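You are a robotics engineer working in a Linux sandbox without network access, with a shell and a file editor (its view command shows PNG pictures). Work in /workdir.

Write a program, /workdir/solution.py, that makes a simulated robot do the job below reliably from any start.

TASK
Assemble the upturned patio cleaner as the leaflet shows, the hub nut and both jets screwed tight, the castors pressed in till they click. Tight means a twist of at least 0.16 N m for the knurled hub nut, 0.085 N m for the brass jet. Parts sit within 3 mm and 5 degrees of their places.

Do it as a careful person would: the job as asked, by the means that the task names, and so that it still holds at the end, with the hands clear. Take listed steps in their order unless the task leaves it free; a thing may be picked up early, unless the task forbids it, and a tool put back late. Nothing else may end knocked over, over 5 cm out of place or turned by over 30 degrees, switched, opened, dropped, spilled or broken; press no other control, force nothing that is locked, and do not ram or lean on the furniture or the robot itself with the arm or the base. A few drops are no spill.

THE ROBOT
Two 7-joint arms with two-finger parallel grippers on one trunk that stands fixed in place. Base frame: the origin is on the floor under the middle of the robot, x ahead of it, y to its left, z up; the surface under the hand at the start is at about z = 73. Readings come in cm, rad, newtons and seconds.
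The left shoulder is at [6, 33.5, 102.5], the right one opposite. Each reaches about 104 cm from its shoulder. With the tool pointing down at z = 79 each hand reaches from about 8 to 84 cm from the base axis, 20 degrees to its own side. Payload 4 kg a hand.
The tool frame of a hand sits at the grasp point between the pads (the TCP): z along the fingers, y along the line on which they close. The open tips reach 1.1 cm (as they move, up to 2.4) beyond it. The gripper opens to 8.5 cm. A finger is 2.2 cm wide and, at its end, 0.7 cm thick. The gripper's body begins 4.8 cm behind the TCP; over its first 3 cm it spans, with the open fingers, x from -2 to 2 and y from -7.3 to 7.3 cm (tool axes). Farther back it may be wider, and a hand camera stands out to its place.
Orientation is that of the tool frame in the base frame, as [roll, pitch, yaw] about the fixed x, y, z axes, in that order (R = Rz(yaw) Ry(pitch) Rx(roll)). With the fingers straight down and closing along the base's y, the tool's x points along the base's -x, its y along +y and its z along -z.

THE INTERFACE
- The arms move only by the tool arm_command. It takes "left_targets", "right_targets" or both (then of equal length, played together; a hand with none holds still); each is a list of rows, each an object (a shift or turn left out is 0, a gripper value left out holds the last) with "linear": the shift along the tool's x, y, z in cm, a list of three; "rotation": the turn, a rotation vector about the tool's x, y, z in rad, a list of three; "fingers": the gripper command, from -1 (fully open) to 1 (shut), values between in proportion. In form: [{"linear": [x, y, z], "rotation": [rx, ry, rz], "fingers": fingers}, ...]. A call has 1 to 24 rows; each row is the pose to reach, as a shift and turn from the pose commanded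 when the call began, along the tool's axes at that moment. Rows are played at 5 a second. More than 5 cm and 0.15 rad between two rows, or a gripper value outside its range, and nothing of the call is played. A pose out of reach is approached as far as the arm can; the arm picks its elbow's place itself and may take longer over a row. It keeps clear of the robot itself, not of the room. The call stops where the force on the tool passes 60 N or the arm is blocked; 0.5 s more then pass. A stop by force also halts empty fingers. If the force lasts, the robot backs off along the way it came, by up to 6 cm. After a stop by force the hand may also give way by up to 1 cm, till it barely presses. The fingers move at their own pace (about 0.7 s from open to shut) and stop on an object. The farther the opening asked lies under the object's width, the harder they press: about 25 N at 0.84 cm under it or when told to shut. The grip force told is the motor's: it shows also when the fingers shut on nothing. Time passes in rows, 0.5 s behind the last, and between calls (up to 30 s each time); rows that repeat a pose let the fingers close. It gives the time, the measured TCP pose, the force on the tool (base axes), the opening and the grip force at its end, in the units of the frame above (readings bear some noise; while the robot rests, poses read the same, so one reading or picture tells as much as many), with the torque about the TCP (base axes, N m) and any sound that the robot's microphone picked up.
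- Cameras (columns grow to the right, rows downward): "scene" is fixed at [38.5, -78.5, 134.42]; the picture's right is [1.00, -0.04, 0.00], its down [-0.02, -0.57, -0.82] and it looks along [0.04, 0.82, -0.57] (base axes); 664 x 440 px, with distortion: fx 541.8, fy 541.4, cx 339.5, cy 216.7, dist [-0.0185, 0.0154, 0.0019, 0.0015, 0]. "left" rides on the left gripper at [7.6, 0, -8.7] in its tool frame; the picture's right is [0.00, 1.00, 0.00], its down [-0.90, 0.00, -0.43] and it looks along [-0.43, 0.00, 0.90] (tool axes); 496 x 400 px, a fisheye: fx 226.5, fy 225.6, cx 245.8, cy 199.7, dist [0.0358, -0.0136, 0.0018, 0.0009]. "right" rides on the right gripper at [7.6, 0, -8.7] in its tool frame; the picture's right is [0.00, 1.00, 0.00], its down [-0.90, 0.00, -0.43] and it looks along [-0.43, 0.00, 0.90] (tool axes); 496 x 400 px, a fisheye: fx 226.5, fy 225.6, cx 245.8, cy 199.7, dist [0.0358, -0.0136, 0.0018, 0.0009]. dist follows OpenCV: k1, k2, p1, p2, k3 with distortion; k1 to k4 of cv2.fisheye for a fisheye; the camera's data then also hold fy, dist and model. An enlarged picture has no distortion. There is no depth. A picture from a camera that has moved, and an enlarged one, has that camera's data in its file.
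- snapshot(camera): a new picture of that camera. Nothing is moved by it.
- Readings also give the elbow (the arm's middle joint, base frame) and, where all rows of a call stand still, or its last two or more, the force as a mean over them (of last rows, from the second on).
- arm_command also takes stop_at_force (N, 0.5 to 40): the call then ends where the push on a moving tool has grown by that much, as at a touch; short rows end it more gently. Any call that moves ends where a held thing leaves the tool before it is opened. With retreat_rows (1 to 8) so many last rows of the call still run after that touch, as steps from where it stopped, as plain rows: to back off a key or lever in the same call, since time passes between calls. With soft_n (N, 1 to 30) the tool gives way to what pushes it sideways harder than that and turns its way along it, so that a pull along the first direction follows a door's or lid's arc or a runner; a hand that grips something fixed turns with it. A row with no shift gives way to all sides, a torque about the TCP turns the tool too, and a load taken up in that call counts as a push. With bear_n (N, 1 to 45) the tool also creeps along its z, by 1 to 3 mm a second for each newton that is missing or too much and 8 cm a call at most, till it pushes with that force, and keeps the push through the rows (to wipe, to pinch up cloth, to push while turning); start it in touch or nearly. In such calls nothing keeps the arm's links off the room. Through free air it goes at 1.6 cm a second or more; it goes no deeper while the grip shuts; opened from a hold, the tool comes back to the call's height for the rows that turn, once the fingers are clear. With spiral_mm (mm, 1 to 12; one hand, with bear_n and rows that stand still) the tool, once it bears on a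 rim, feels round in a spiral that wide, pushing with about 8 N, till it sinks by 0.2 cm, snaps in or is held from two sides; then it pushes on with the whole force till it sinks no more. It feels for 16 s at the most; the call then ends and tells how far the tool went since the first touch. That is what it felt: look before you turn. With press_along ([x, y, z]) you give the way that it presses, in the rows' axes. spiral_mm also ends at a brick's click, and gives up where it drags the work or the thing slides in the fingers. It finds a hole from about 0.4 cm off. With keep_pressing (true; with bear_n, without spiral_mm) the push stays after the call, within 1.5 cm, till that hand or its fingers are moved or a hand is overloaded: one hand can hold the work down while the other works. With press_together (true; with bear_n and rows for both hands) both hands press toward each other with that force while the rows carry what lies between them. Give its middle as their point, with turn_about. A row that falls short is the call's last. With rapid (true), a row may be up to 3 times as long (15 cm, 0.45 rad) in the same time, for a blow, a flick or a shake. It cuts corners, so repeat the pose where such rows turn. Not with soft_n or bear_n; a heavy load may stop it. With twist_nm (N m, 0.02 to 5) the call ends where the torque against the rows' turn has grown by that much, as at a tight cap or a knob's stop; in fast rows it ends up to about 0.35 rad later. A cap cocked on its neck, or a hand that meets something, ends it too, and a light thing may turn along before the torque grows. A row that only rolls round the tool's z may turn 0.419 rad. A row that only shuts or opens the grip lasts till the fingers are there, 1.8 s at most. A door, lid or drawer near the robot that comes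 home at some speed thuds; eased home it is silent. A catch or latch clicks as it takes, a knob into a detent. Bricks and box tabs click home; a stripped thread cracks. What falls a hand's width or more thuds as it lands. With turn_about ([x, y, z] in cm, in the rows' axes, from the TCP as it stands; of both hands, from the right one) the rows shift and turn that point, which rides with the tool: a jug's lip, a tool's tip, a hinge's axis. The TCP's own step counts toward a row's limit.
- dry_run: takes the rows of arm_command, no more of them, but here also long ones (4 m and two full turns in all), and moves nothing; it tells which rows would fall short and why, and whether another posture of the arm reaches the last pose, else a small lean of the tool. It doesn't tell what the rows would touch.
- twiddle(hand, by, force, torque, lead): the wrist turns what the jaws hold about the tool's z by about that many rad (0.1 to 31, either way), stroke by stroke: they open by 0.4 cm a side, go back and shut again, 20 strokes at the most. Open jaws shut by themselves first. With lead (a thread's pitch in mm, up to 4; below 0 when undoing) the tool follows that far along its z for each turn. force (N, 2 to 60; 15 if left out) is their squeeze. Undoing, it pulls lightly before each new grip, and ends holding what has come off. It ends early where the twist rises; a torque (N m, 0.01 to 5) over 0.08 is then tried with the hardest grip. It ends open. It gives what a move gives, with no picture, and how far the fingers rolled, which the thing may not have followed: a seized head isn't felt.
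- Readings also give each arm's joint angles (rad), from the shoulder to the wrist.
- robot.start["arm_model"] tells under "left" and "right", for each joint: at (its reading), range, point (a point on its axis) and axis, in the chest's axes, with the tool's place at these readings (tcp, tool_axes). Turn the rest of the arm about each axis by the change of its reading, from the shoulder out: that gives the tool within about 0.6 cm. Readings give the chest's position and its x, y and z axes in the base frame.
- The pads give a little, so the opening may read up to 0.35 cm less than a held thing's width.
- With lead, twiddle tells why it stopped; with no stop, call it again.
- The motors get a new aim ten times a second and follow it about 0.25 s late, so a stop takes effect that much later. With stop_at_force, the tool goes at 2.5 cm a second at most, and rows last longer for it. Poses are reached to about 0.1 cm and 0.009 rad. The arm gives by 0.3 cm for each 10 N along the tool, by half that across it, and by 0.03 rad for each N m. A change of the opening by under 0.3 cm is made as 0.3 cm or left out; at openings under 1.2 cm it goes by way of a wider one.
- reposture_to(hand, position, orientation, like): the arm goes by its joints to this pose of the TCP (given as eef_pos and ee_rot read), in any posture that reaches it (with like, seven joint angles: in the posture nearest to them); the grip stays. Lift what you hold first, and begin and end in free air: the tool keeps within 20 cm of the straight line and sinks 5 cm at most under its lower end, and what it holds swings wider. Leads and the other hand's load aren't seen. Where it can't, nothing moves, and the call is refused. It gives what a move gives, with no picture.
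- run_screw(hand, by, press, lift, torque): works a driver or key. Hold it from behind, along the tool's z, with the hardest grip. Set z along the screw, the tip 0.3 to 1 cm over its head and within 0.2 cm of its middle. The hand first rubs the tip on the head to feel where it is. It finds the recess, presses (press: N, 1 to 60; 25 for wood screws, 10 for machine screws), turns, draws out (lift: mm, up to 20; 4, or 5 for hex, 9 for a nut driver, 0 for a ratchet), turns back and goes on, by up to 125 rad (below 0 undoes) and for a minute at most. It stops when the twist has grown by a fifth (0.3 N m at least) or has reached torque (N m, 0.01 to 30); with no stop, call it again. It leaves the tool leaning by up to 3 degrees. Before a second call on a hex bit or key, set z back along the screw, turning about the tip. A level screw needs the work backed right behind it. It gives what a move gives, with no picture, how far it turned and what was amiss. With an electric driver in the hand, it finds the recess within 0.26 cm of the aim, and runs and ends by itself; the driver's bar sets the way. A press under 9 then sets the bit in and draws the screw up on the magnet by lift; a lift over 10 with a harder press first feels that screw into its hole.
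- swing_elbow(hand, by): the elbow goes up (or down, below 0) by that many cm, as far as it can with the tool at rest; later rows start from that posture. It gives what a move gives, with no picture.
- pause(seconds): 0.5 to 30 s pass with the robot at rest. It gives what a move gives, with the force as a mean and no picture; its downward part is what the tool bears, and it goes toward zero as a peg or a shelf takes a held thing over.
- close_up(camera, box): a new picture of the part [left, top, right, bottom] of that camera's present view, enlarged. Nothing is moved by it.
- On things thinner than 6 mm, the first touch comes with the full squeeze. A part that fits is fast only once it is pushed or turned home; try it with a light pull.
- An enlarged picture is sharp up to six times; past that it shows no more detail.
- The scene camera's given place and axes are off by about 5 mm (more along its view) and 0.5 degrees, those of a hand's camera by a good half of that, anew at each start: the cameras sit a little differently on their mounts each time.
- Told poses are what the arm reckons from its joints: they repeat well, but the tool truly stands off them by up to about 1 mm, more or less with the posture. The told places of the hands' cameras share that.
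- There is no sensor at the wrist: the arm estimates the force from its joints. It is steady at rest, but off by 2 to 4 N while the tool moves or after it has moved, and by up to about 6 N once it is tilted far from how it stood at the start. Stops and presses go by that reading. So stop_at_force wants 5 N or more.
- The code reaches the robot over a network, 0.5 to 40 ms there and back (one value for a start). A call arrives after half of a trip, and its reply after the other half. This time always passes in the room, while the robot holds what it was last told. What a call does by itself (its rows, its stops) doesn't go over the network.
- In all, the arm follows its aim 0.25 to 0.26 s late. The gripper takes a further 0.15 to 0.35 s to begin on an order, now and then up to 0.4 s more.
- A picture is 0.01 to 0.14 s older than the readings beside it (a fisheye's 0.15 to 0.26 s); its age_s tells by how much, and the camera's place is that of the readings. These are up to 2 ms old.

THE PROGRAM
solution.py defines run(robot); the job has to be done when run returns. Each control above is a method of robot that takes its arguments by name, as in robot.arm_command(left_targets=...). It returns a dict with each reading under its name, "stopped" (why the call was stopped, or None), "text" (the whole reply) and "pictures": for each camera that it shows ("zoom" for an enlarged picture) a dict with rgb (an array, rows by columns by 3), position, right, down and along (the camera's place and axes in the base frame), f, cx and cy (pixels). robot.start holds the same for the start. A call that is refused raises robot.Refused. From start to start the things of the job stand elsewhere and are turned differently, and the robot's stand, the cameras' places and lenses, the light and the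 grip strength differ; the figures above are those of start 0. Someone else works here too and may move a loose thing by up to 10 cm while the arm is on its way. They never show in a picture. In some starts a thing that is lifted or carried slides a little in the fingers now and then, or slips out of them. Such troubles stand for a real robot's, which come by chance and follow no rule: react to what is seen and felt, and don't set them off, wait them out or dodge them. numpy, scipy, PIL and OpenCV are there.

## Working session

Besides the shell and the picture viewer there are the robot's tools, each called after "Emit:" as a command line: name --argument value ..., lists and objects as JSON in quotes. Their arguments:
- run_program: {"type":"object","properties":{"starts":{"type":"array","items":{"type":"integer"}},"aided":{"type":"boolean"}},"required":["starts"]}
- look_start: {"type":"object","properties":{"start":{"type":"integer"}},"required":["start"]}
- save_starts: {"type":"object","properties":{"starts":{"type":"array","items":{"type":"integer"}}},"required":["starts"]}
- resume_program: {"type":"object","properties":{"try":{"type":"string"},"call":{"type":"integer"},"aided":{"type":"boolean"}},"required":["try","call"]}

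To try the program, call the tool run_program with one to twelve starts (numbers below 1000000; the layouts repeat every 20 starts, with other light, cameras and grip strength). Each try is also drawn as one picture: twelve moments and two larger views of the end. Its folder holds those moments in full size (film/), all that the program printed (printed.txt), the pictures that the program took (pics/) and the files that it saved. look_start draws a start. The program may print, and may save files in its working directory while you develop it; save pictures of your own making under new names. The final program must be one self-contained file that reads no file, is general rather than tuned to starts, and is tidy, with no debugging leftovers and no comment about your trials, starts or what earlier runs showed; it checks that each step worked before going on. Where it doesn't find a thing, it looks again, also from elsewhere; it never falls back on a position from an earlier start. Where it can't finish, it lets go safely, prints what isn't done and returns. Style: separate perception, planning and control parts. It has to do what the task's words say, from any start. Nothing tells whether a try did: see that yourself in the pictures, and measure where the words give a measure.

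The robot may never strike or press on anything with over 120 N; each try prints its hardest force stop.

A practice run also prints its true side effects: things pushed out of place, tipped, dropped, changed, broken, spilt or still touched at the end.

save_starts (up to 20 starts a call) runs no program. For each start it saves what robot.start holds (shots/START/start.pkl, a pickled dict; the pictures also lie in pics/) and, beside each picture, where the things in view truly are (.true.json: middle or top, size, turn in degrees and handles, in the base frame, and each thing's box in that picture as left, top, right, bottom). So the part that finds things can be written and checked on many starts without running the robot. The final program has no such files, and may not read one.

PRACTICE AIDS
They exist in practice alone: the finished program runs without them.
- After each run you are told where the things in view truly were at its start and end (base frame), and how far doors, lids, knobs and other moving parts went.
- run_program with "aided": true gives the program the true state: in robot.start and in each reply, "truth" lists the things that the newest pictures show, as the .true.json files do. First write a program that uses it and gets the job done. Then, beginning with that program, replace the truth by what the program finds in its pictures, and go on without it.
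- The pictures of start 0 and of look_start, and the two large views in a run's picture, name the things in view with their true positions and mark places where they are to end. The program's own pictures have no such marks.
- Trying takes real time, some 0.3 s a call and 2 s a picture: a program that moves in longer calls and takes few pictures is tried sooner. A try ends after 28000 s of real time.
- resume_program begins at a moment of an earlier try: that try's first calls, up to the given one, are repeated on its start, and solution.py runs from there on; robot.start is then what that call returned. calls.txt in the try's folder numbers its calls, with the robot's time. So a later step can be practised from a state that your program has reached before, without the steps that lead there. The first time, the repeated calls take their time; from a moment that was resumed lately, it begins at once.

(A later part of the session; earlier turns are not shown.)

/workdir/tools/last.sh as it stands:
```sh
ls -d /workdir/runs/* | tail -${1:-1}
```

Emit:
run_program --starts '[0]'

```text
start 0: the program ran to its end; ended at 149 s after 200 calls; force stops 0; side effects: none; picture: runs/005_start0/film.png
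truly, at the start (base frame, cm): patio cleaner deck middle [41.2, 3.1, 75.9], turned 98.0 degrees; ball bearing middle [60.4, 9.0, 73.6], turned 40.0 degrees; seal collar middle [34.2, 20.8, 73.4], turned 63.0 degrees; spray bar middle [47.0, 21.3, 73.6], turned -2.0 degrees; knurled hub nut middle [38.1, 27.3, 73.7], turned -142.0 degrees; castor middle [30.7, -19.6, 74.0], turned -117.0 degrees; castor middle [62.2, -30.5, 74.0], turned 167.0 degrees; castor middle [59.3, -17.4, 74.1], turned 159.0 degrees; castor middle [42.2, -26.0, 74.0], turned 144.0 degrees; brass jet middle [60.4, -10.6, 73.8], turned 171.0 degrees; brass jet middle [60.0, -2.6, 73.8], turned 112.0 degrees; grease tin middle [53.5, 32.3, 73.8], turned -75.0 degrees; cup seal middle [49.8, -33.8, 73.4], turned -90.0 degrees; hollow dowel middle [56.5, -34.0, 73.6], turned -90.0 degrees; cup seal middle [42.9, -34.1, 73.4], turned -90.0 degrees; brown mailer right inner wall middle [38.7, 33.7, 73.1], turned to -0.0 degrees (shut 90.0, open 0.0)
truly, at the end (base frame, cm): patio cleaner deck middle [41.2, 3.1, 75.9], turned 98.0 degrees; ball bearing middle [60.4, 9.0, 73.6], turned 40.0 degrees; seal collar middle [34.2, 20.8, 73.4], turned 63.0 degrees; spray bar middle [47.0, 21.3, 73.6], turned -2.0 degrees; knurled hub nut middle [38.1, 27.3, 73.7], turned -142.0 degrees; castor middle [30.7, -19.6, 74.0], turned -117.0 degrees; castor middle [62.2, -30.5, 74.0], turned 167.0 degrees; castor middle [59.3, -17.4, 74.1], turned 159.0 degrees; castor middle [42.2, -26.0, 74.0], turned 144.0 degrees; brass jet middle [60.4, -10.6, 73.8], turned 171.0 degrees; brass jet middle [60.0, -2.6, 73.8], turned 112.0 degrees; brown mailer right outer wall middle [38.7, 39.8, 73.1], turned to -0.0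 degrees (shut 90.0, open 0.0); brown mailer middle [38.7, 51.5, 73.1], turned -90.0 degrees; brown mailer right back ear middle [46.0, 41.0, 73.1], turned to 0.0 degrees (shut 90.0, open 0.0); brown mailer right wall top middle [38.7, 36.7, 73.1], turned to -0.0 degrees (shut 90.0, open 0.0); brown mailer back wall middle [46.2, 51.5, 73.1], turned to -0.0 degrees (shut 90.0, open 0.0)
truly, parts that move: brown mailer right inner wall turns from 90 (shut) to 0 (open) degrees: -0 at the start, -0 to -0 on the way, -0 at the end; brown mailer right wall top turns from 90 (shut) to 0 (open) degrees: -0 at the start, -0 to -0 on the way, -0 at the end; brown mailer right outer wall turns from 90 (shut) to 0 (open) degrees: -0 at the start, -0 to -0 on the way, -0 at the end; brown mailer right back ear turns from 90 (shut) to 0 (open) degrees: 0 at the start, 0 to 0 on the way, 0 at the end; brown mailer right lid wing turns from 90 (shut) to 0 (open) degrees: 0 at the start, 0 to 0 on the way, 0 at the end; brown mailer right front ear turns from 90 (shut) to 0 (open) degrees: -0 at the start, -0 to -0 on the way, -0 at the end; brown mailer back wall turns from 90 (shut) to 0 (open) degrees: -0 at the start, -0 to -0 on the way, -0 at the end
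43.74, 1.55, 88.06] [3.123, -0.382, -3.124] F [-2.6, 0.3, -0.4] T [-0.09, -0.33, 0.02] gap 8.53 0.1 None 0.2
zoom 179 right [109, 48, 409, 348] 1.13 times; it has an f, cx and cy of its own 257.0 217.8 251.9 (496, 496, 3) 0.35
zoom 180 right [217, 156, 301, 240] 5.72 times; it has an f, cx and cy of its own 1294.7 168.6 258.0 (496, 496, 3) 0.38
zoom 181 right [324, 242, 380, 298] 6.24 times; it has an f, cx and cy of its own 1414.2 -512.8 -262.0 (496, 496, 3) 0.34
zoom 182 right [305, 70, 361, 126] 6.08 times; it has an f, cx and cy of its own 1377.0 -371.6 971.1 (496, 496, 3) 0.32
zoom 183 right [127, 91, 183, 147] 6.56 times; it has an f, cx and cy of its own 1485.2 924.7 853.7 (496, 496, 3) 0.31
zoom 184 right [153, 267, 209, 323] 6.63 times; it has an f, cx and cy of its own 1502.8 734.2 -464.3 (496, 496, 3) 0.32
 146.1 [43.77, 1.56, 87.92] [3.122, -0.382, -3.133] F [-1.2, 0.1, -0.4] T [-0.04, -0.1, 0.02] gap 8.53 0.1 None 0.19
zoom 187 right [108, 47, 408, 347] 1.14 times; it has an f, cx and cy of its own 257.8 219.9 254.2 (496, 496, 3) 0.34
zoom 188 right [216, 155, 300, 239] 5.72 times; it has an f, cx and cy of its own 1296.6 175.0 264.1 (496, 496, 3) 0.33
zoom 189 right [324, 242, 380, 298] 6.24 times; it has an f, cx and cy of its own 1414.2 -512.8 -262.0 (496, 496, 3) 0.3
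zoom 190 right [305, 68, 361, 124] 6.01 times; it has an f, cx and cy of its own 1362.2 -367.2 979.7 (496, 496, 3) 0.31
zoom 191 right [125, 91, 181, 147] 6.49 times; it has an f, cx and cy of its own 1470.4 934.3 849.0 (496, 496, 3) 0.31
zoom 192 right [154, 268, 210, 324] 6.62 times; it has an f, cx and cy of its own 1500.3 726.3 -471.1 (496, 496, 3) 0.32
 149.1 [36.21, -2.03, 87.0] [3.084, 0.305, -2.609] F [0.1, 0.7, -1.9] T [0.02, -0.22, -0.02] gap 8.53 0.0 None 0.37
zoom 195 right [106, 55, 406, 355] 1.14 times; it has an f, cx and cy of its own 259.2 224.1 235.2 (496, 496, 3) 0.36
zoom 196 right [214, 163, 298, 247] 5.72 times; it has an f, cx and cy of its own 1296.6 186.7 215.6 (496, 496, 3) 0.36
zoom 197 right [259, 233, 315, 289] 7.83 times; it has an f, cx and cy of its own 1772.7 -97.2 -263.5 (496, 496, 3) 0.32
zoom 198 right [352, 130, 408, 186] 5.73 times; it has an f, cx and cy of its own 1298.4 -653.5 538.3 (496, 496, 3) 0.31
zoom 199 right [162, 43, 218, 99] 5.69 times; it has an f, cx and cy of its own 1289.0 628.7 1111.3 (496, 496, 3) 0.31
zoom 200 right [122, 205, 178, 261] 7.06 times; it has an f, cx and cy of its own 1600.2 988.3 -17.2 (496, 496, 3) 0.33
```

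```bash
cd /workdir; d=$(sh tools/last.sh); ls $d; cut -c1-120 $d/printed.txt | grep -v -e ^zoom | head -60; python3 - <<'E'
import pickle,glob,cv2,numpy as np
L=pickle.load(open(sorted(glob.glob('runs/*/log.pkl'))[-1],'rb'))
def sheet(idx,out,cols,s=1.):
    ims=[]
    for i in idx:
        im=np.zeros((496,664 if L[idx[0]]['hand']=='scene' else 496,3),np.uint8); a=L[i]['pic']['rgb'][:,:,::-1]; im[:a.shape[0],:a.shape[1]]=a[:496,:im.shape[1]]
        im=cv2.resize(im,None,fx=s,fy=s,interpolation=cv2.INTER_AREA); cv2.putText(im,f"{i} {L[i]['tag']}",(3,15),0,.5,(0,255,255)); ims.append(im)
    while len(ims)%cols: ims.append(ims[0]*0)
    cv2.imwrite(out,np.vstack([np.hstack(ims[i:i+cols]) for i in range(0,len(ims),cols)]))
print([(i,l['tag']) for i,l in enumerate(L)])
pick=lambda *t:[i for i,l in enumerate(L) if l['tag'] in t]
sheet(pick('lug')[:8]+pick('bearing')+pick('nut')[1:2]+pick('bar')[5:8]+pick('rack')[:1]+pick('castor')[2:]+pick('castor2')[2:],'/tmp/m.png',5,.75)
sheet(pick('hand'),'/tmp/m2.png',3,.9)
E
```

```text
calls.txt
film
film.png
log.pkl
pics
printed.txt
solution.py
 4.3 [38.9, 3.05, 88.04] [-3.141, 0.0, -3.139] F [-0.2, 0.4, -0.1] T [-0.07, -0.04, 0.09] gap 8.53 0.0 None 0.4
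 6.7 [33.99, 3.12, 85.81] [-3.14, 0.454, -3.14] F [-0.7, -0.6, 1.2] T [0.03, -0.17, 0.27] gap 8.53 0.1 None 0.36
 10.2 [43.28, 0.84, 87.9] [3.14, -0.445, 2.337] F [-1.4, 0.9, 0.2] T [-0.26, -0.1, 0.0] gap 8.53 0.1 None 0.57
 13.4 [41.51, 10.62, 85.58] [-3.124, 0.471, 1.58] F [-0.7, -0.9, -0.7] T [0.06, -0.22, 0.21] gap 8.53 0.1 None 0.58
 14.6 [41.5, 10.45, 85.56] [-3.129, 0.455, 1.558] F [-1.0, -0.3, -2.0] T [-0.07, -0.04, 0.13] gap 8.53 0.1 None 0.2
 15.6 [41.5, 10.47, 85.58] [-3.131, 0.455, 1.558] F [-1.0, -0.3, -1.9] T [-0.06, -0.04, 0.14] gap 8.53 0.0 None 0.18
 17.9 [41.18, 4.15, 88.25] [-3.138, -0.101, 1.569] F [0.1, -0.5, -0.3] T [0.04, 0.02, 0.08] gap 8.53 0.1 None 0.34
 22.4 [50.06, 21.36, 83.45] [-3.14, -0.445, -3.141] F [-0.5, -1.3, -0.5] T [0.14, 0.02, -0.03] gap 8.53 0.2 None 0.75
 26.6 [47.71, 26.03, 83.38] [-2.989, 0.283, 1.993] F [-0.1, 0.5, 1.9] T [0.07, -0.12, 0.21] gap 8.53 0.1 None 0.59
 29.9 [43.45, 23.82, 82.98] [-3.14, 0.302, 2.54] F [-1.9, -0.1, -0.5] T [-0.06, -0.45, 0.1] gap 8.53 0.1 None 0.39
 33.6 [37.39, 20.8, 83.43] [3.138, -0.447, -3.138] F [-1.6, -0.8, -1.5] T [0.1, -0.17, -0.08] gap 8.53 0.1 None 0.43
 38.2 [34.3, 26.58, 82.22] [-3.096, 0.457, 1.674] F [0.1, 0.1, 1.0] T [-0.07, -0.08, -0.04] gap 8.53 0.0 None 0.7
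 41.1 [32.03, 24.66, 84.94] [-3.105, 0.358, 2.206] F [-0.2, -1.8, -0.4] T [0.21, 0.02, 0.19] gap 8.53 0.1 None 0.49
 44.8 [41.2, 27.28, 83.54] [-3.138, -0.445, 3.135] F [-0.9, -0.3, -1.1] T [-0.1, 0.04, -0.07] gap 8.53 0.0 None 0.52
 49.0 [38.7, 32.27, 83.27] [-3.012, 0.321, 1.913] F [-0.4, -0.5, 0.7] T [0.2, -0.07, 0.19] gap 8.53 0.1 None 0.66
 52.9 [34.51, 29.84, 83.09] [-3.137, 0.297, 2.543] F [-0.3, -1.2, -0.9] T [0.08, -0.21, 0.18] gap 8.53 0.0 None 0.69
 56.8 [58.93, 9.04, 83.86] [-3.14, 0.004, -3.141] F [-1.8, -0.4, 0.2] T [-0.02, -0.11, 0.15] gap 8.53 0.0 None 0.56
 60.4 [59.92, 13.21, 83.85] [-3.042, 0.346, 2.108] F [-1.7, 0.6, 0.3] T [-0.15, -0.27, 0.2] gap 8.53 0.0 None 0.57
 63.3 [56.82, 11.42, 82.93] [-3.14, 0.302, 2.545] F [0.2, -0.6, 0.9] T [-0.03, -0.04, 0.22] gap 8.53 0.1 None 0.38
 87.3 [33.82, -19.65, 83.87] [-3.14, -0.443, 3.138] F [-1.6, 0.9, 1.3] T [-0.13, -0.14, -0.03] gap 8.53 0.1 None 0.53
 91.8 [30.74, -19.14, 84.39] [3.14, -0.101, 1.576] F [0.0, 0.8, 0.1] T [-0.21, 0.0, -0.01] gap 8.53 0.0 None 0.85
 95.1 [33.44, -17.52, 83.75] [-3.142, 0.201, 0.646] F [-0.6, 0.4, -0.1] T [-0.02, -0.06, -0.17] gap 8.53 0.1 None 0.51
 101.7 [28.59, -21.52, 84.31] [-3.009, 0.413, -1.337] F [-1.5, 2.0, -1.1] T [-0.29, -0.09, -0.06] gap 8.53 0.1 None 0.4
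 106.4 [45.28, -25.87, 83.85] [3.137, -0.447, -3.133] F [-0.9, 1.0, -0.6] T [-0.04, -0.07, 0.13] gap 8.53 0.1 None 0.75
 109.8 [43.07, -25.68, 85.34] [-3.08, -0.197, 2.042] F [-1.3, 1.0, -1.3] T [0.1, -0.22, 0.03] gap 8.53 0.0 None 0.55
 111.5 [42.97, -25.83, 88.01] [-3.078, -0.201, 2.042] F [-1.2, 0.5, -3.2] T [0.1, -0.09, 0.02] gap 8.53 0.0 None 0.19
 115.6 [38.75, -29.19, 83.53] [3.035, 0.367, -2.838] F [0.3, 0.7, 1.3] T [0.02, -0.14, -0.07] gap 8.53 0.1 None 0.85
 119.4 [58.84, -10.57, 84.1] [3.14, 0.0, -3.139] F [-2.1, 1.3, 0.0] T [-0.12, -0.4, -0.1] gap 8.53 0.0 None 0.56
 121.7 [59.12, -10.52, 87.27] [3.122, -0.016, 2.85] F [-0.8, -0.3, -0.2] T [0.19, -0.26, 0.0] gap 8.53 0.0 None 0.33
 123.2 [59.1, -10.52, 88.0] [3.122, -0.016, 2.85] F [0.0, 0.6, 0.0] T [-0.03, -0.1, -0.04] gap 8.53 0.0 None 0.21
 126.8 [55.67, -14.59, 82.13] [-3.138, 0.498, -2.44] F [-0.8, 1.0, 0.8] T [-0.09, -0.16, 0.0] gap 8.53 0.0 None 0.6
 130.9 [49.16, -17.11, 88.92] [3.14, -0.452, -3.14] F [-1.3, 1.0, 0.5] T [-0.03, -0.07, 0.14] gap 8.53 0.2 None 0.64
 133.3 [47.91, -16.45, 88.35] [-3.075, -0.32, 2.538] F [-2.0, 0.6, -0.8] T [-0.06, -0.3, -0.15] gap 8.53 0.1 None 0.42
 134.8 [47.92, -16.54, 88.01] [-3.075, -0.317, 2.529] F [-1.1, 0.2, -1.0] T [0.02, -0.13, -0.04] gap 8.53 0.0 None 0.32
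 138.9 [39.32, -22.73, 85.88] [3.115, 0.461, -2.508] F [0.8, 2.9, -0.2] T [-0.27, 0.0, -0.11] gap 8.53 0.0 None 0.67
 142.6 [43.83, 1.56, 89.71] [3.126, -0.393, -3.1] F [-1.1, 2.1, -0.5] T [-0.14, -0.01, 0.13] gap 8.53 0.1 None 0.7
 144.4 [43.74, 1.55, 88.06] [3.123, -0.382, -3.124] F [-2.6, 0.3, -0.4] T [-0.09, -0.33, 0.02] gap 8.53 0.1 None 0.2
 146.1 [43.77, 1.56, 87.92] [3.122, -0.382, -3.133] F [-1.2, 0.1, -0.4] T [-0.04, -0.1, 0.02] gap 8.53 0.1 None 0.19
 149.1 [36.21, -2.03, 87.0] [3.084, 0.305, -2.609] F [0.1, 0.7, -1.9] T [0.02, -0.22, -0.02] gap 8.53 0.0 None 0.37
[(0, 'hub'), (1, 'deck'), (2, 'lug'), (3, 'lug'), (4, 'lug'), (5, 'lug'), (6, 'hub'), (7, 'deck'), (8, 'lug'), (9, 'lug'), (10, 'lug'), (11, 'lug'), (12, 'hub'), (13, 'deck'), (14, 'lug'), (15, 'lug'), (16, 'lug'), (17, 'lug'), (18, 'hub'), (19, 'deck'), (20, 'lug'), (21, 'lug'), (22, 'lug'), (23, 'lug'), (24, 'hub'), (25, 'deck'), (26, 'lug'), (27, 'lug'), (28, 'lug'), (29, 'lug'), (30, 'hub'), (31, 'deck'), (32, 'lug'), (33, 'lug'), (34, 'lug'), (35, 'lug'), (36, 'hub'), (37, 'deck'), (38, 'lug'), (39, 'lug'), (40, 'lug'), (41, 'lug'), (42, 'bar'), (43, 'bar'), (44, 'bar'), (45, 'bar'), (46, 'bar'), (47, 'bar'), (48, 'bar'), (49, 'bar'), (50, 'bar'), (51, 'bar'), (52, 'bar'), (53, 'bar'), (54, 'collar'), (55, 'collar'), (56, 'collar'), (57, 'nut'), (58, 'nut'), (59, 'nut'), (60, 'bearing'), (61, 'bearing'), (62, 'bearing'), (63, 'hand'), (64, 'fingers'), (65, 'hand'), (66, 'fingers'), (67, 'hand'), (68, 'fingers'), (69, 'hand'), (70, 'hand'), (71, 'fingers'), (72, 'hand'), (73, 'fingers'), (74, 'hand'), (75, 'fingers'), (76, 'hand'), (77, 'castor'), (78, 'castor'), (79, 'castor'), (80, 'castor'), (81, 'castor2'), (82, 'castor2'), (83, 'castor2'), (84, 'castor2'), (85, 'jet'), (86, 'jet'), (87, 'jet'),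 (88, 'jet'), (89, 'rack'), (90, 'rack'), (91, 'rack'), (92, 'rack'), (93, 'deck'), (94, 'hub'), (95, 'lug'), (96, 'lug'), (97, 'lug'), (98, 'lug'), (99, 'deck'), (100, 'hub'), (101, 'lug'), (102, 'lug'), (103, 'lug'), (104, 'lug'), (105, 'deck'), (106, 'hub'), (107, 'lug'), (108, 'lug'), (109, 'lug'), (110, 'lug'), (111, 'deck'), (112, 'hub'), (113, 'lug'), (114, 'lug'), (115, 'lug'), (116, 'lug')]
```

View /tmp/m.png

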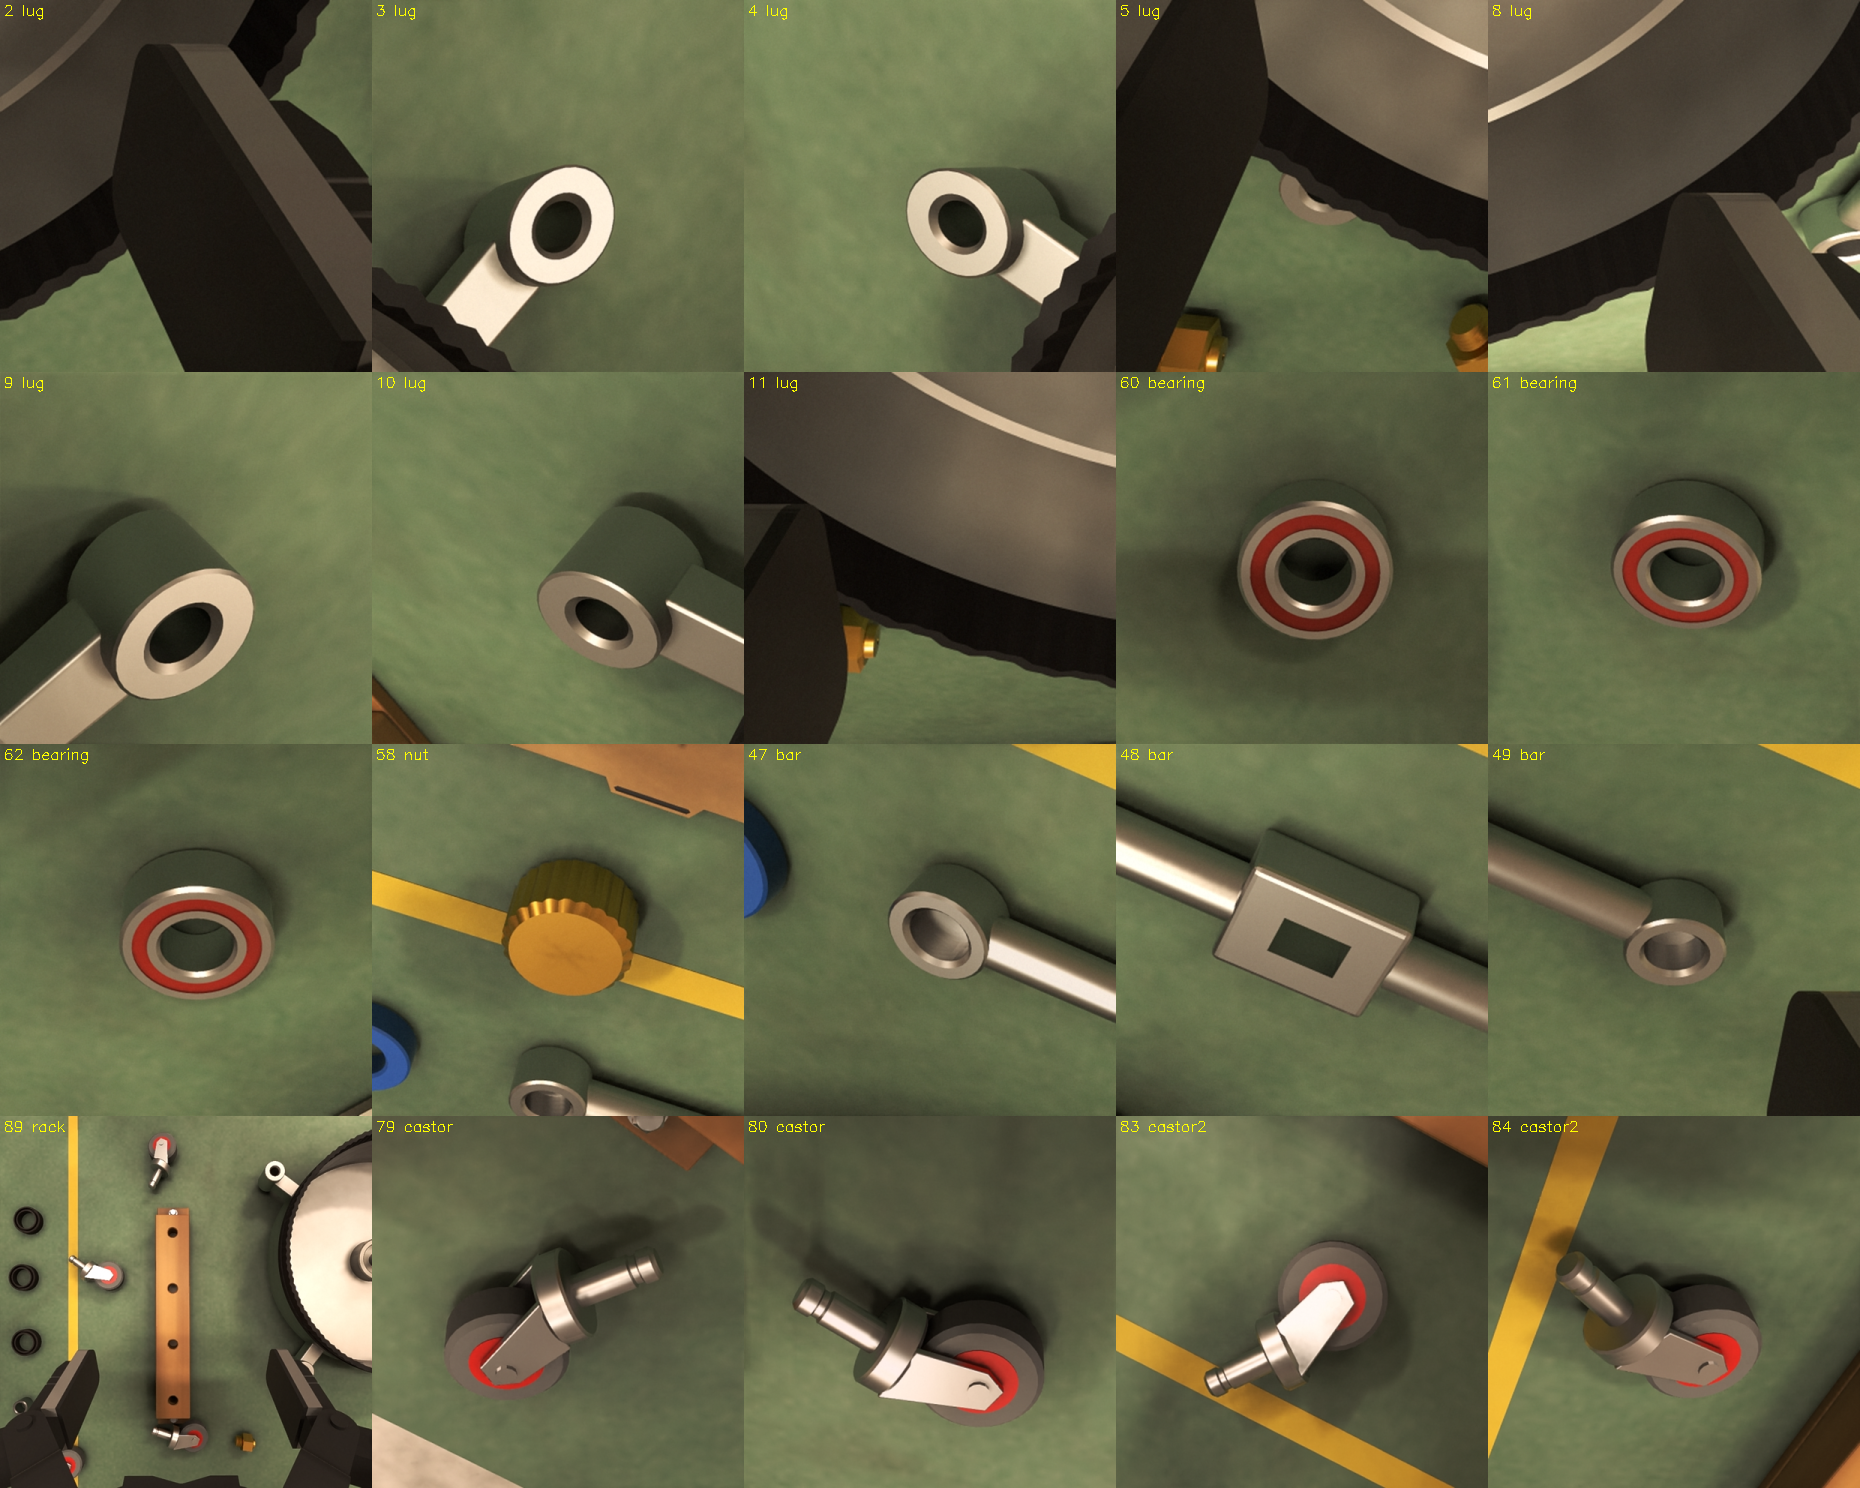

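View /tmp/m2.png

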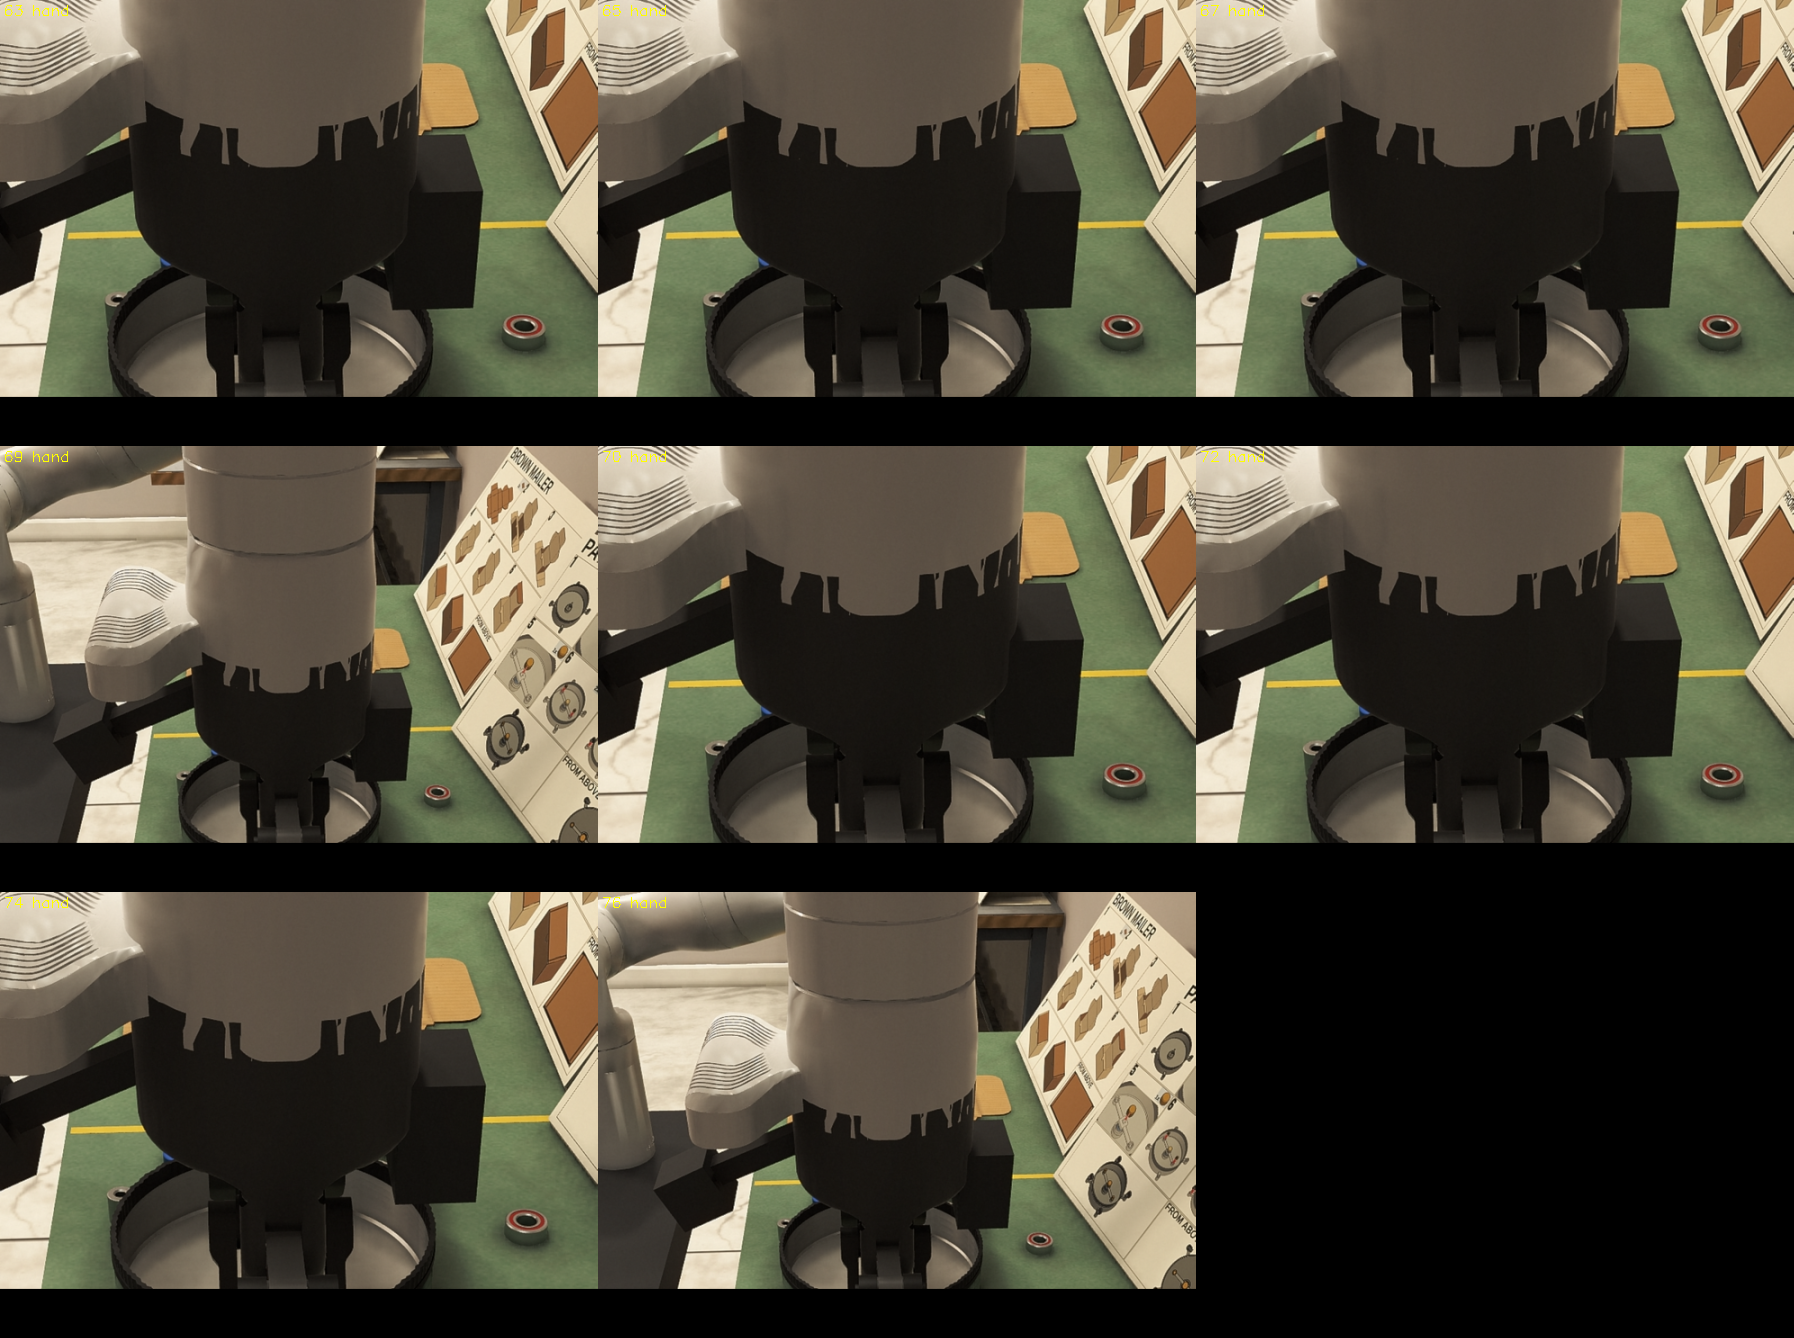

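```bash
cd /workdir; python3 - <<'E'
import pickle,glob,cv2,numpy as np
L=pickle.load(open(sorted(glob.glob('runs/*/log.pkl'))[-1],'rb'))
seen=set()
for l in L:
    h=l['hand']
    if h=='scene': continue
    q=tuple(l['last'][h+'_joint angles']); k=tuple(np.round(q,1))
    if k in seen: continue
    seen.add(k); print(h,l['last'][h+'_eef_pos'],l['last'][h+'_ee_rot'],q,l['last'][h+'_elbow'],l['last']['text'].split('\n')[-1][:150] if 'short' in l['last']['text'] or 'reach' in l['last']['text'] else '')
print(L[12]['last']['text']); print(L[18]['last']['text']); print(L[69]['last']['right_eef_pos'],L[69]['last']['right_ee_rot'])
E
```

```text
left [38.9, 3.05, 88.04] [-3.141, 0.0, -3.139] (0.387, 0.572, -0.518, 1.749, 0.346, 0.913, 2.089) [27.08, 25.1, 138.0] 
left [33.99, 3.12, 85.81] [-3.14, 0.454, -3.14] (1.185, 0.424, 0.087, 2.192, 0.892, 0.478, 1.237) [13.01, 17.11, 140.79] 
left [43.28, 0.84, 87.9] [3.14, -0.445, 2.337] (0.463, 1.019, -0.675, 1.028, 0.485, 1.7, 2.899) [38.2, 17.7, 124.91] 
left [41.51, 10.62, 85.58] [-3.124, 0.471, 1.58] (-0.319, 1.85, -2.274, 2.058, 1.534, 1.847, 3.061) [44.01, 47.2, 91.41] chest axes: [[1.0, 0.0, 0.0], [0.0, 1.0, 0.0], [0.0, 0.0, 1.0]]
left [41.5, 10.45, 85.56] [-3.129, 0.455, 1.558] (-0.206, 1.93, -2.429, 2.051, 1.585, 2.028, 3.06) [44.39, 42.71, 88.09] chest axes: [[1.0, 0.0, 0.0], [0.0, 1.0, 0.0], [0.0, 0.0, 1.0]]
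left [41.18, 4.15, 88.25] [-3.138, -0.101, 1.569] (0.115, 1.466, -1.936, 1.627, 1.408, 2.023, 2.918) [47.7, 29.6, 107.48] 
left [50.06, 21.36, 83.45] [-3.14, -0.445, -3.141] (-0.309, 1.316, -1.382, 1.257, 0.915, 1.749, 2.217) [44.29, 46.32, 113.7] 
left [47.71, 26.03, 83.38] [-2.989, 0.283, 1.993] (-0.564, 1.871, -2.299, 1.874, 1.527, 2.049, 3.067) [39.19, 55.87, 90.5] chest axes: [[1.0, 0.0, 0.0], [0.0, 1.0, 0.0], [0.0, 0.0, 1.0]]
left [43.45, 23.82, 82.98] [-3.14, 0.302, 2.54] (-0.681, 1.436, -1.819, 2.265, 1.562, 1.51, 2.133) [37.5, 60.2, 108.7] 
left [37.39, 20.8, 83.43] [3.138, -0.447, -3.138] (-0.428, 1.389, -1.604, 1.744, 0.953, 1.681, 1.796) [43.08, 51.21, 110.71] 
left [34.3, 26.58, 82.22] [-3.096, 0.457, 1.674] (-0.688, 2.028, -2.452, 2.328, 1.299, 2.051, 3.06) [34.2, 58.39, 84.21] chest axes: [[1.0, 0.0, 0.0], [0.0, 1.0, 0.0], [0.0, 0.0, 1.0]]
left [32.03, 24.66, 84.94] [-3.105, 0.358, 2.206] (-0.874, 1.328, -1.944, 2.531, 1.356, 1.297, 2.349) [30.99, 65.11, 113.1] chest axes: [[1.0, 0.0, 0.0], [0.0, 1.0, 0.0], [0.0, 0.0, 1.0]]
left [41.2, 27.28, 83.54] [-3.138, -0.445, 3.135] (-0.546, 1.271, -1.438, 1.653, 0.89, 1.642, 2.098) [39.59, 54.68, 115.5] 
left [38.7, 32.27, 83.27] [-3.012, 0.321, 1.913] (-0.812, 1.897, -2.318, 2.136, 1.323, 2.04, 3.067) [32.39, 63.09, 89.39] chest axes: [[1.0, 0.0, 0.0], [0.0, 1.0, 0.0], [0.0, 0.0, 1.0]]
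left [34.51, 29.84, 83.09] [-3.137, 0.297, 2.543] (-1.004, 1.077, -1.655, 2.527, 1.468, 1.038, 2.149) [24.69, 64.69, 122.99] 
left [58.93, 9.04, 83.86] [-3.14, 0.004, -3.141] (-0.068, 1.171, -1.237, 1.253, 1.082, 1.403, 2.065) [44.4, 36.61, 119.42] 
left [59.92, 13.21, 83.85] [-3.042, 0.346, 2.108] (-0.398, 1.578, -1.876, 1.522, 1.522, 1.522, 3.065) [44.31, 50.59, 102.81] chest axes: [[1.0, 0.0, 0.0], [0.0, 1.0, 0.0], [0.0, 0.0, 1.0]]
left [56.82, 11.42, 82.93] [-3.14, 0.302, 2.545] (-0.318, 1.492, -1.761, 1.742, 1.682, 1.539, 2.313) [45.38, 47.31, 106.4] 
left [42.11, -7.99, 91.85] [3.136, -0.009, -3.138] (0.29, 1.169, -1.543, 1.286, 1.168, 1.662, 1.55) [43.19, 23.11, 119.49] 
left [42.04, -7.97, 92.04] [3.138, 0.002, 1.569] (0.298, 1.274, -1.73, 1.304, 1.325, 1.796, 3.061) [44.71, 22.42, 115.41] 
right [33.82, -19.65, 83.87] [-3.14, -0.443, 3.138] (-0.344, 0.951, -1.11, 1.854, 0.572, 1.237, 2.124) [37.6, -45.29, 127.4] 
right [30.74, -19.14, 84.39] [3.14, -0.101, 1.576] (-0.141, 0.375, -0.684, 2.339, 0.321, 0.476, 0.791) [20.8, -35.82, 141.82] 
right [33.44, -17.52, 83.75] [-3.142, 0.201, 0.646] (0.291, 0.511, -0.326, 2.035, 0.227, 0.834, -0.12) [25.7, -27.72, 139.31] 
right [28.59, -21.52, 84.31] [-3.009, 0.413, -1.337] (-0.782, 0.485, -0.929, 2.529, -0.195, 0.237, -1.25) [19.09, -47.11, 139.9] chest axes: [[1.0, 0.0, 0.0], [0.0, 1.0, 0.0], [0.0, 0.0, 1.0]]
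right [45.28, -25.87, 83.85] [3.137, -0.447, -3.133] (0.314, 0.787, 0.311, 1.524, -0.246, 1.321, -3.06) [34.7, -24.29, 131.99] 
right [43.07, -25.68, 85.34] [-3.08, -0.197, 2.042] (0.845, 1.44, 1.93, 1.929, -1.234, 2.049, -3.061) [34.78, -2.69, 107.41] chest axes: [[1.0, 0.0, 0.0], [0.0, 1.0, 0.0], [0.0, 0.0, 1.0]]
right [42.97, -25.83, 88.01] [-3.078, -0.201, 2.042] (0.841, 1.384, 1.958, 1.901, -1.176, 2.061, -3.063) [34.69, -2.99, 109.69] chest axes: [[1.0, 0.0, 0.0], [0.0, 1.0, 0.0], [0.0, 0.0, 1.0]]
right [38.75, -29.19, 83.53] [3.035, 0.367, -2.838] (0.831, 0.712, 1.419, 2.529, -1.466, 1.037, -1.15) [25.7, -13.09, 133.92] chest axes: [[1.0, 0.0, 0.0], [0.0, 1.0, 0.0], [0.0, 0.0, 1.0]]
right [58.84, -10.57, 84.1] [3.14, 0.0, -3.139] (0.984, 1.251, 1.511, 1.335, -1.248, 1.588, -2.793) [29.19, -0.2, 115.1] 
right [59.12, -10.52, 87.27] [3.122, -0.016, 2.85] (0.944, 1.403, 1.857, 1.286, -1.501, 1.908, -3.06) [31.5, -0.1, 108.9] chest axes: [[1.0, 0.0, 0.0], [0.0, 1.0, 0.0], [0.0, 0.0, 1.0]]
right [55.67, -14.59, 82.13] [-3.138, 0.498, -2.44] (1.054, 1.407, 1.703, 2.056, -1.859, 1.672, -1.459) [27.6, 2.61, 108.71] 
right [49.16, -17.11, 88.92] [3.14, -0.452, -3.14] (0.806, 1.143, 1.34, 1.248, -0.922, 1.925, -2.738) [33.4, -5.89, 119.4] 
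right [47.91, -16.45, 88.35] [-3.075, -0.32, 2.538] (0.908, 1.3, 1.724, 1.51, -1.216, 2.051, -3.06) [32.09, -1.69, 113.09] chest axes: [[1.0, 0.0, 0.0], [0.0, 1.0, 0.0], [0.0, 0.0, 1.0]]
right [47.92, -16.54, 88.01] [-3.075, -0.317, 2.529] (0.908, 1.304, 1.721, 1.518, -1.22, 2.044, -3.065) [32.12, -1.69, 113.01] chest axes: [[1.0, 0.0, 0.0], [0.0, 1.0, 0.0], [0.0, 0.0, 1.0]]
right [39.32, -22.73, 85.88] [3.115, 0.461, -2.508] (1.054, 0.644, 1.457, 2.529, -1.503, 1.016, -1.0) [19.69, -11.1, 135.7] chest axes: [[1.0, 0.0, 0.0], [0.0, 1.0, 0.0], [0.0, 0.0, 1.0]]
right [43.83, 1.56, 89.71] [3.126, -0.393, -3.1] (1.122, 1.225, 1.513, 1.15, -1.216, 2.051, -3.065) [24.31, 2.4, 116.12] chest axes: [[1.0, 0.0, 0.0], [0.0, 1.0, 0.0], [0.0, 0.0, 1.0]]
right [43.74, 1.55, 88.06] [3.123, -0.382, -3.124] (1.136, 1.267, 1.553, 1.196, -1.267, 2.047, -3.054) [24.02, 3.09, 114.39] chest axes: [[1.0, 0.0, 0.0], [0.0, 1.0, 0.0], [0.0, 0.0, 1.0]]
right [36.21, -2.03, 87.0] [3.084, 0.305, -2.609] (1.747, 1.08, 1.728, 2.166, -1.37, 1.299, -2.119) [0.71, 4.1, 121.7] chest axes: [[1.0, 0.0, 0.0], [0.0, 1.0, 0.0], [0.0, 0.0, 1.0]]
clock: 10.2
left_eef_pos: [43.28, 0.84, 87.9]
left_ee_rot: [3.14, -0.445, 2.337]
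left_wrist_force: [-1.4, 0.9, 0.2]
left_mean force: [-1.2, 0.94, 0.34]
left_torque: [-0.26, -0.1, 0.0]
left_finger_gap: 8.53
left_gripper_force: 0.1
left_joint angles: [0.463, 1.019, -0.675, 1.028, 0.485, 1.7, 2.899]
left_elbow: [38.2, 17.7, 124.91]
right_eef_pos: [39.99, -45.02, 104.99]
right_ee_rot: [3.14, 0.003, -3.14]
right_wrist_force: [-1.2, -0.1, -0.2]
right_mean force: [-1.11, 0.12, -0.14]
right_torque: [0.02, -0.12, -0.07]
right_finger_gap: 8.53
right_gripper_force: 0.0
right_joint angles: [-1.333, 0.496, -1.484, 1.676, 0.497, 1.435, 2.932]
right_elbow: [9.5, -52.19, 139.8]
left joints allow a turn about the tool's z of: [0.349, -6.283]
chest position: [0.0, 0.01, 102.48]
chest axes: [[1.0, 0.0, 0.0], [0.0, 1.0, 0.0], [0.0, 0.0, 1.0]]
clock: 13.4
left_eef_pos: [41.51, 10.62, 85.58]
left_ee_rot: [-3.124, 0.471, 1.58]
left_wrist_force: [-0.7, -0.9, -0.7]
left_torque: [0.06, -0.22, 0.21]
left_finger_gap: 8.53
left_gripper_force: 0.1
left_joint angles: [-0.319, 1.85, -2.274, 2.058, 1.534, 1.847, 3.061]
left_elbow: [44.01, 47.2, 91.41]
left hand out of reach, approached as far as the arm can: row 9 (row 9: joint 7 at its end (1 is at the shoulder); short by 0.3 cm and 0.035 rad)
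right_eef_pos: [39.99, -45.02, 104.99]
right_ee_rot: [3.14, 0.003, -3.14]
right_wrist_force: [-0.2, 0.7, -0.5]
right_torque: [-0.04, 0.0, -0.09]
right_finger_gap: 8.53
right_gripper_force: 0.1
right_joint angles: [-1.333, 0.496, -1.484, 1.676, 0.497, 1.435, 2.932]
right_elbow: [9.5, -52.19, 139.8]
left joints allow a turn about the tool's z of: [0.0, -6.109]
chest position: [0.0, 0.01, 102.48]
chest axes: [[1.0, 0.0, 0.0], [0.0, 1.0, 0.0], [0.0, 0.0, 1.0]]
[40.01, -44.99, 105.01] [3.14, 0.003, -3.14]
```

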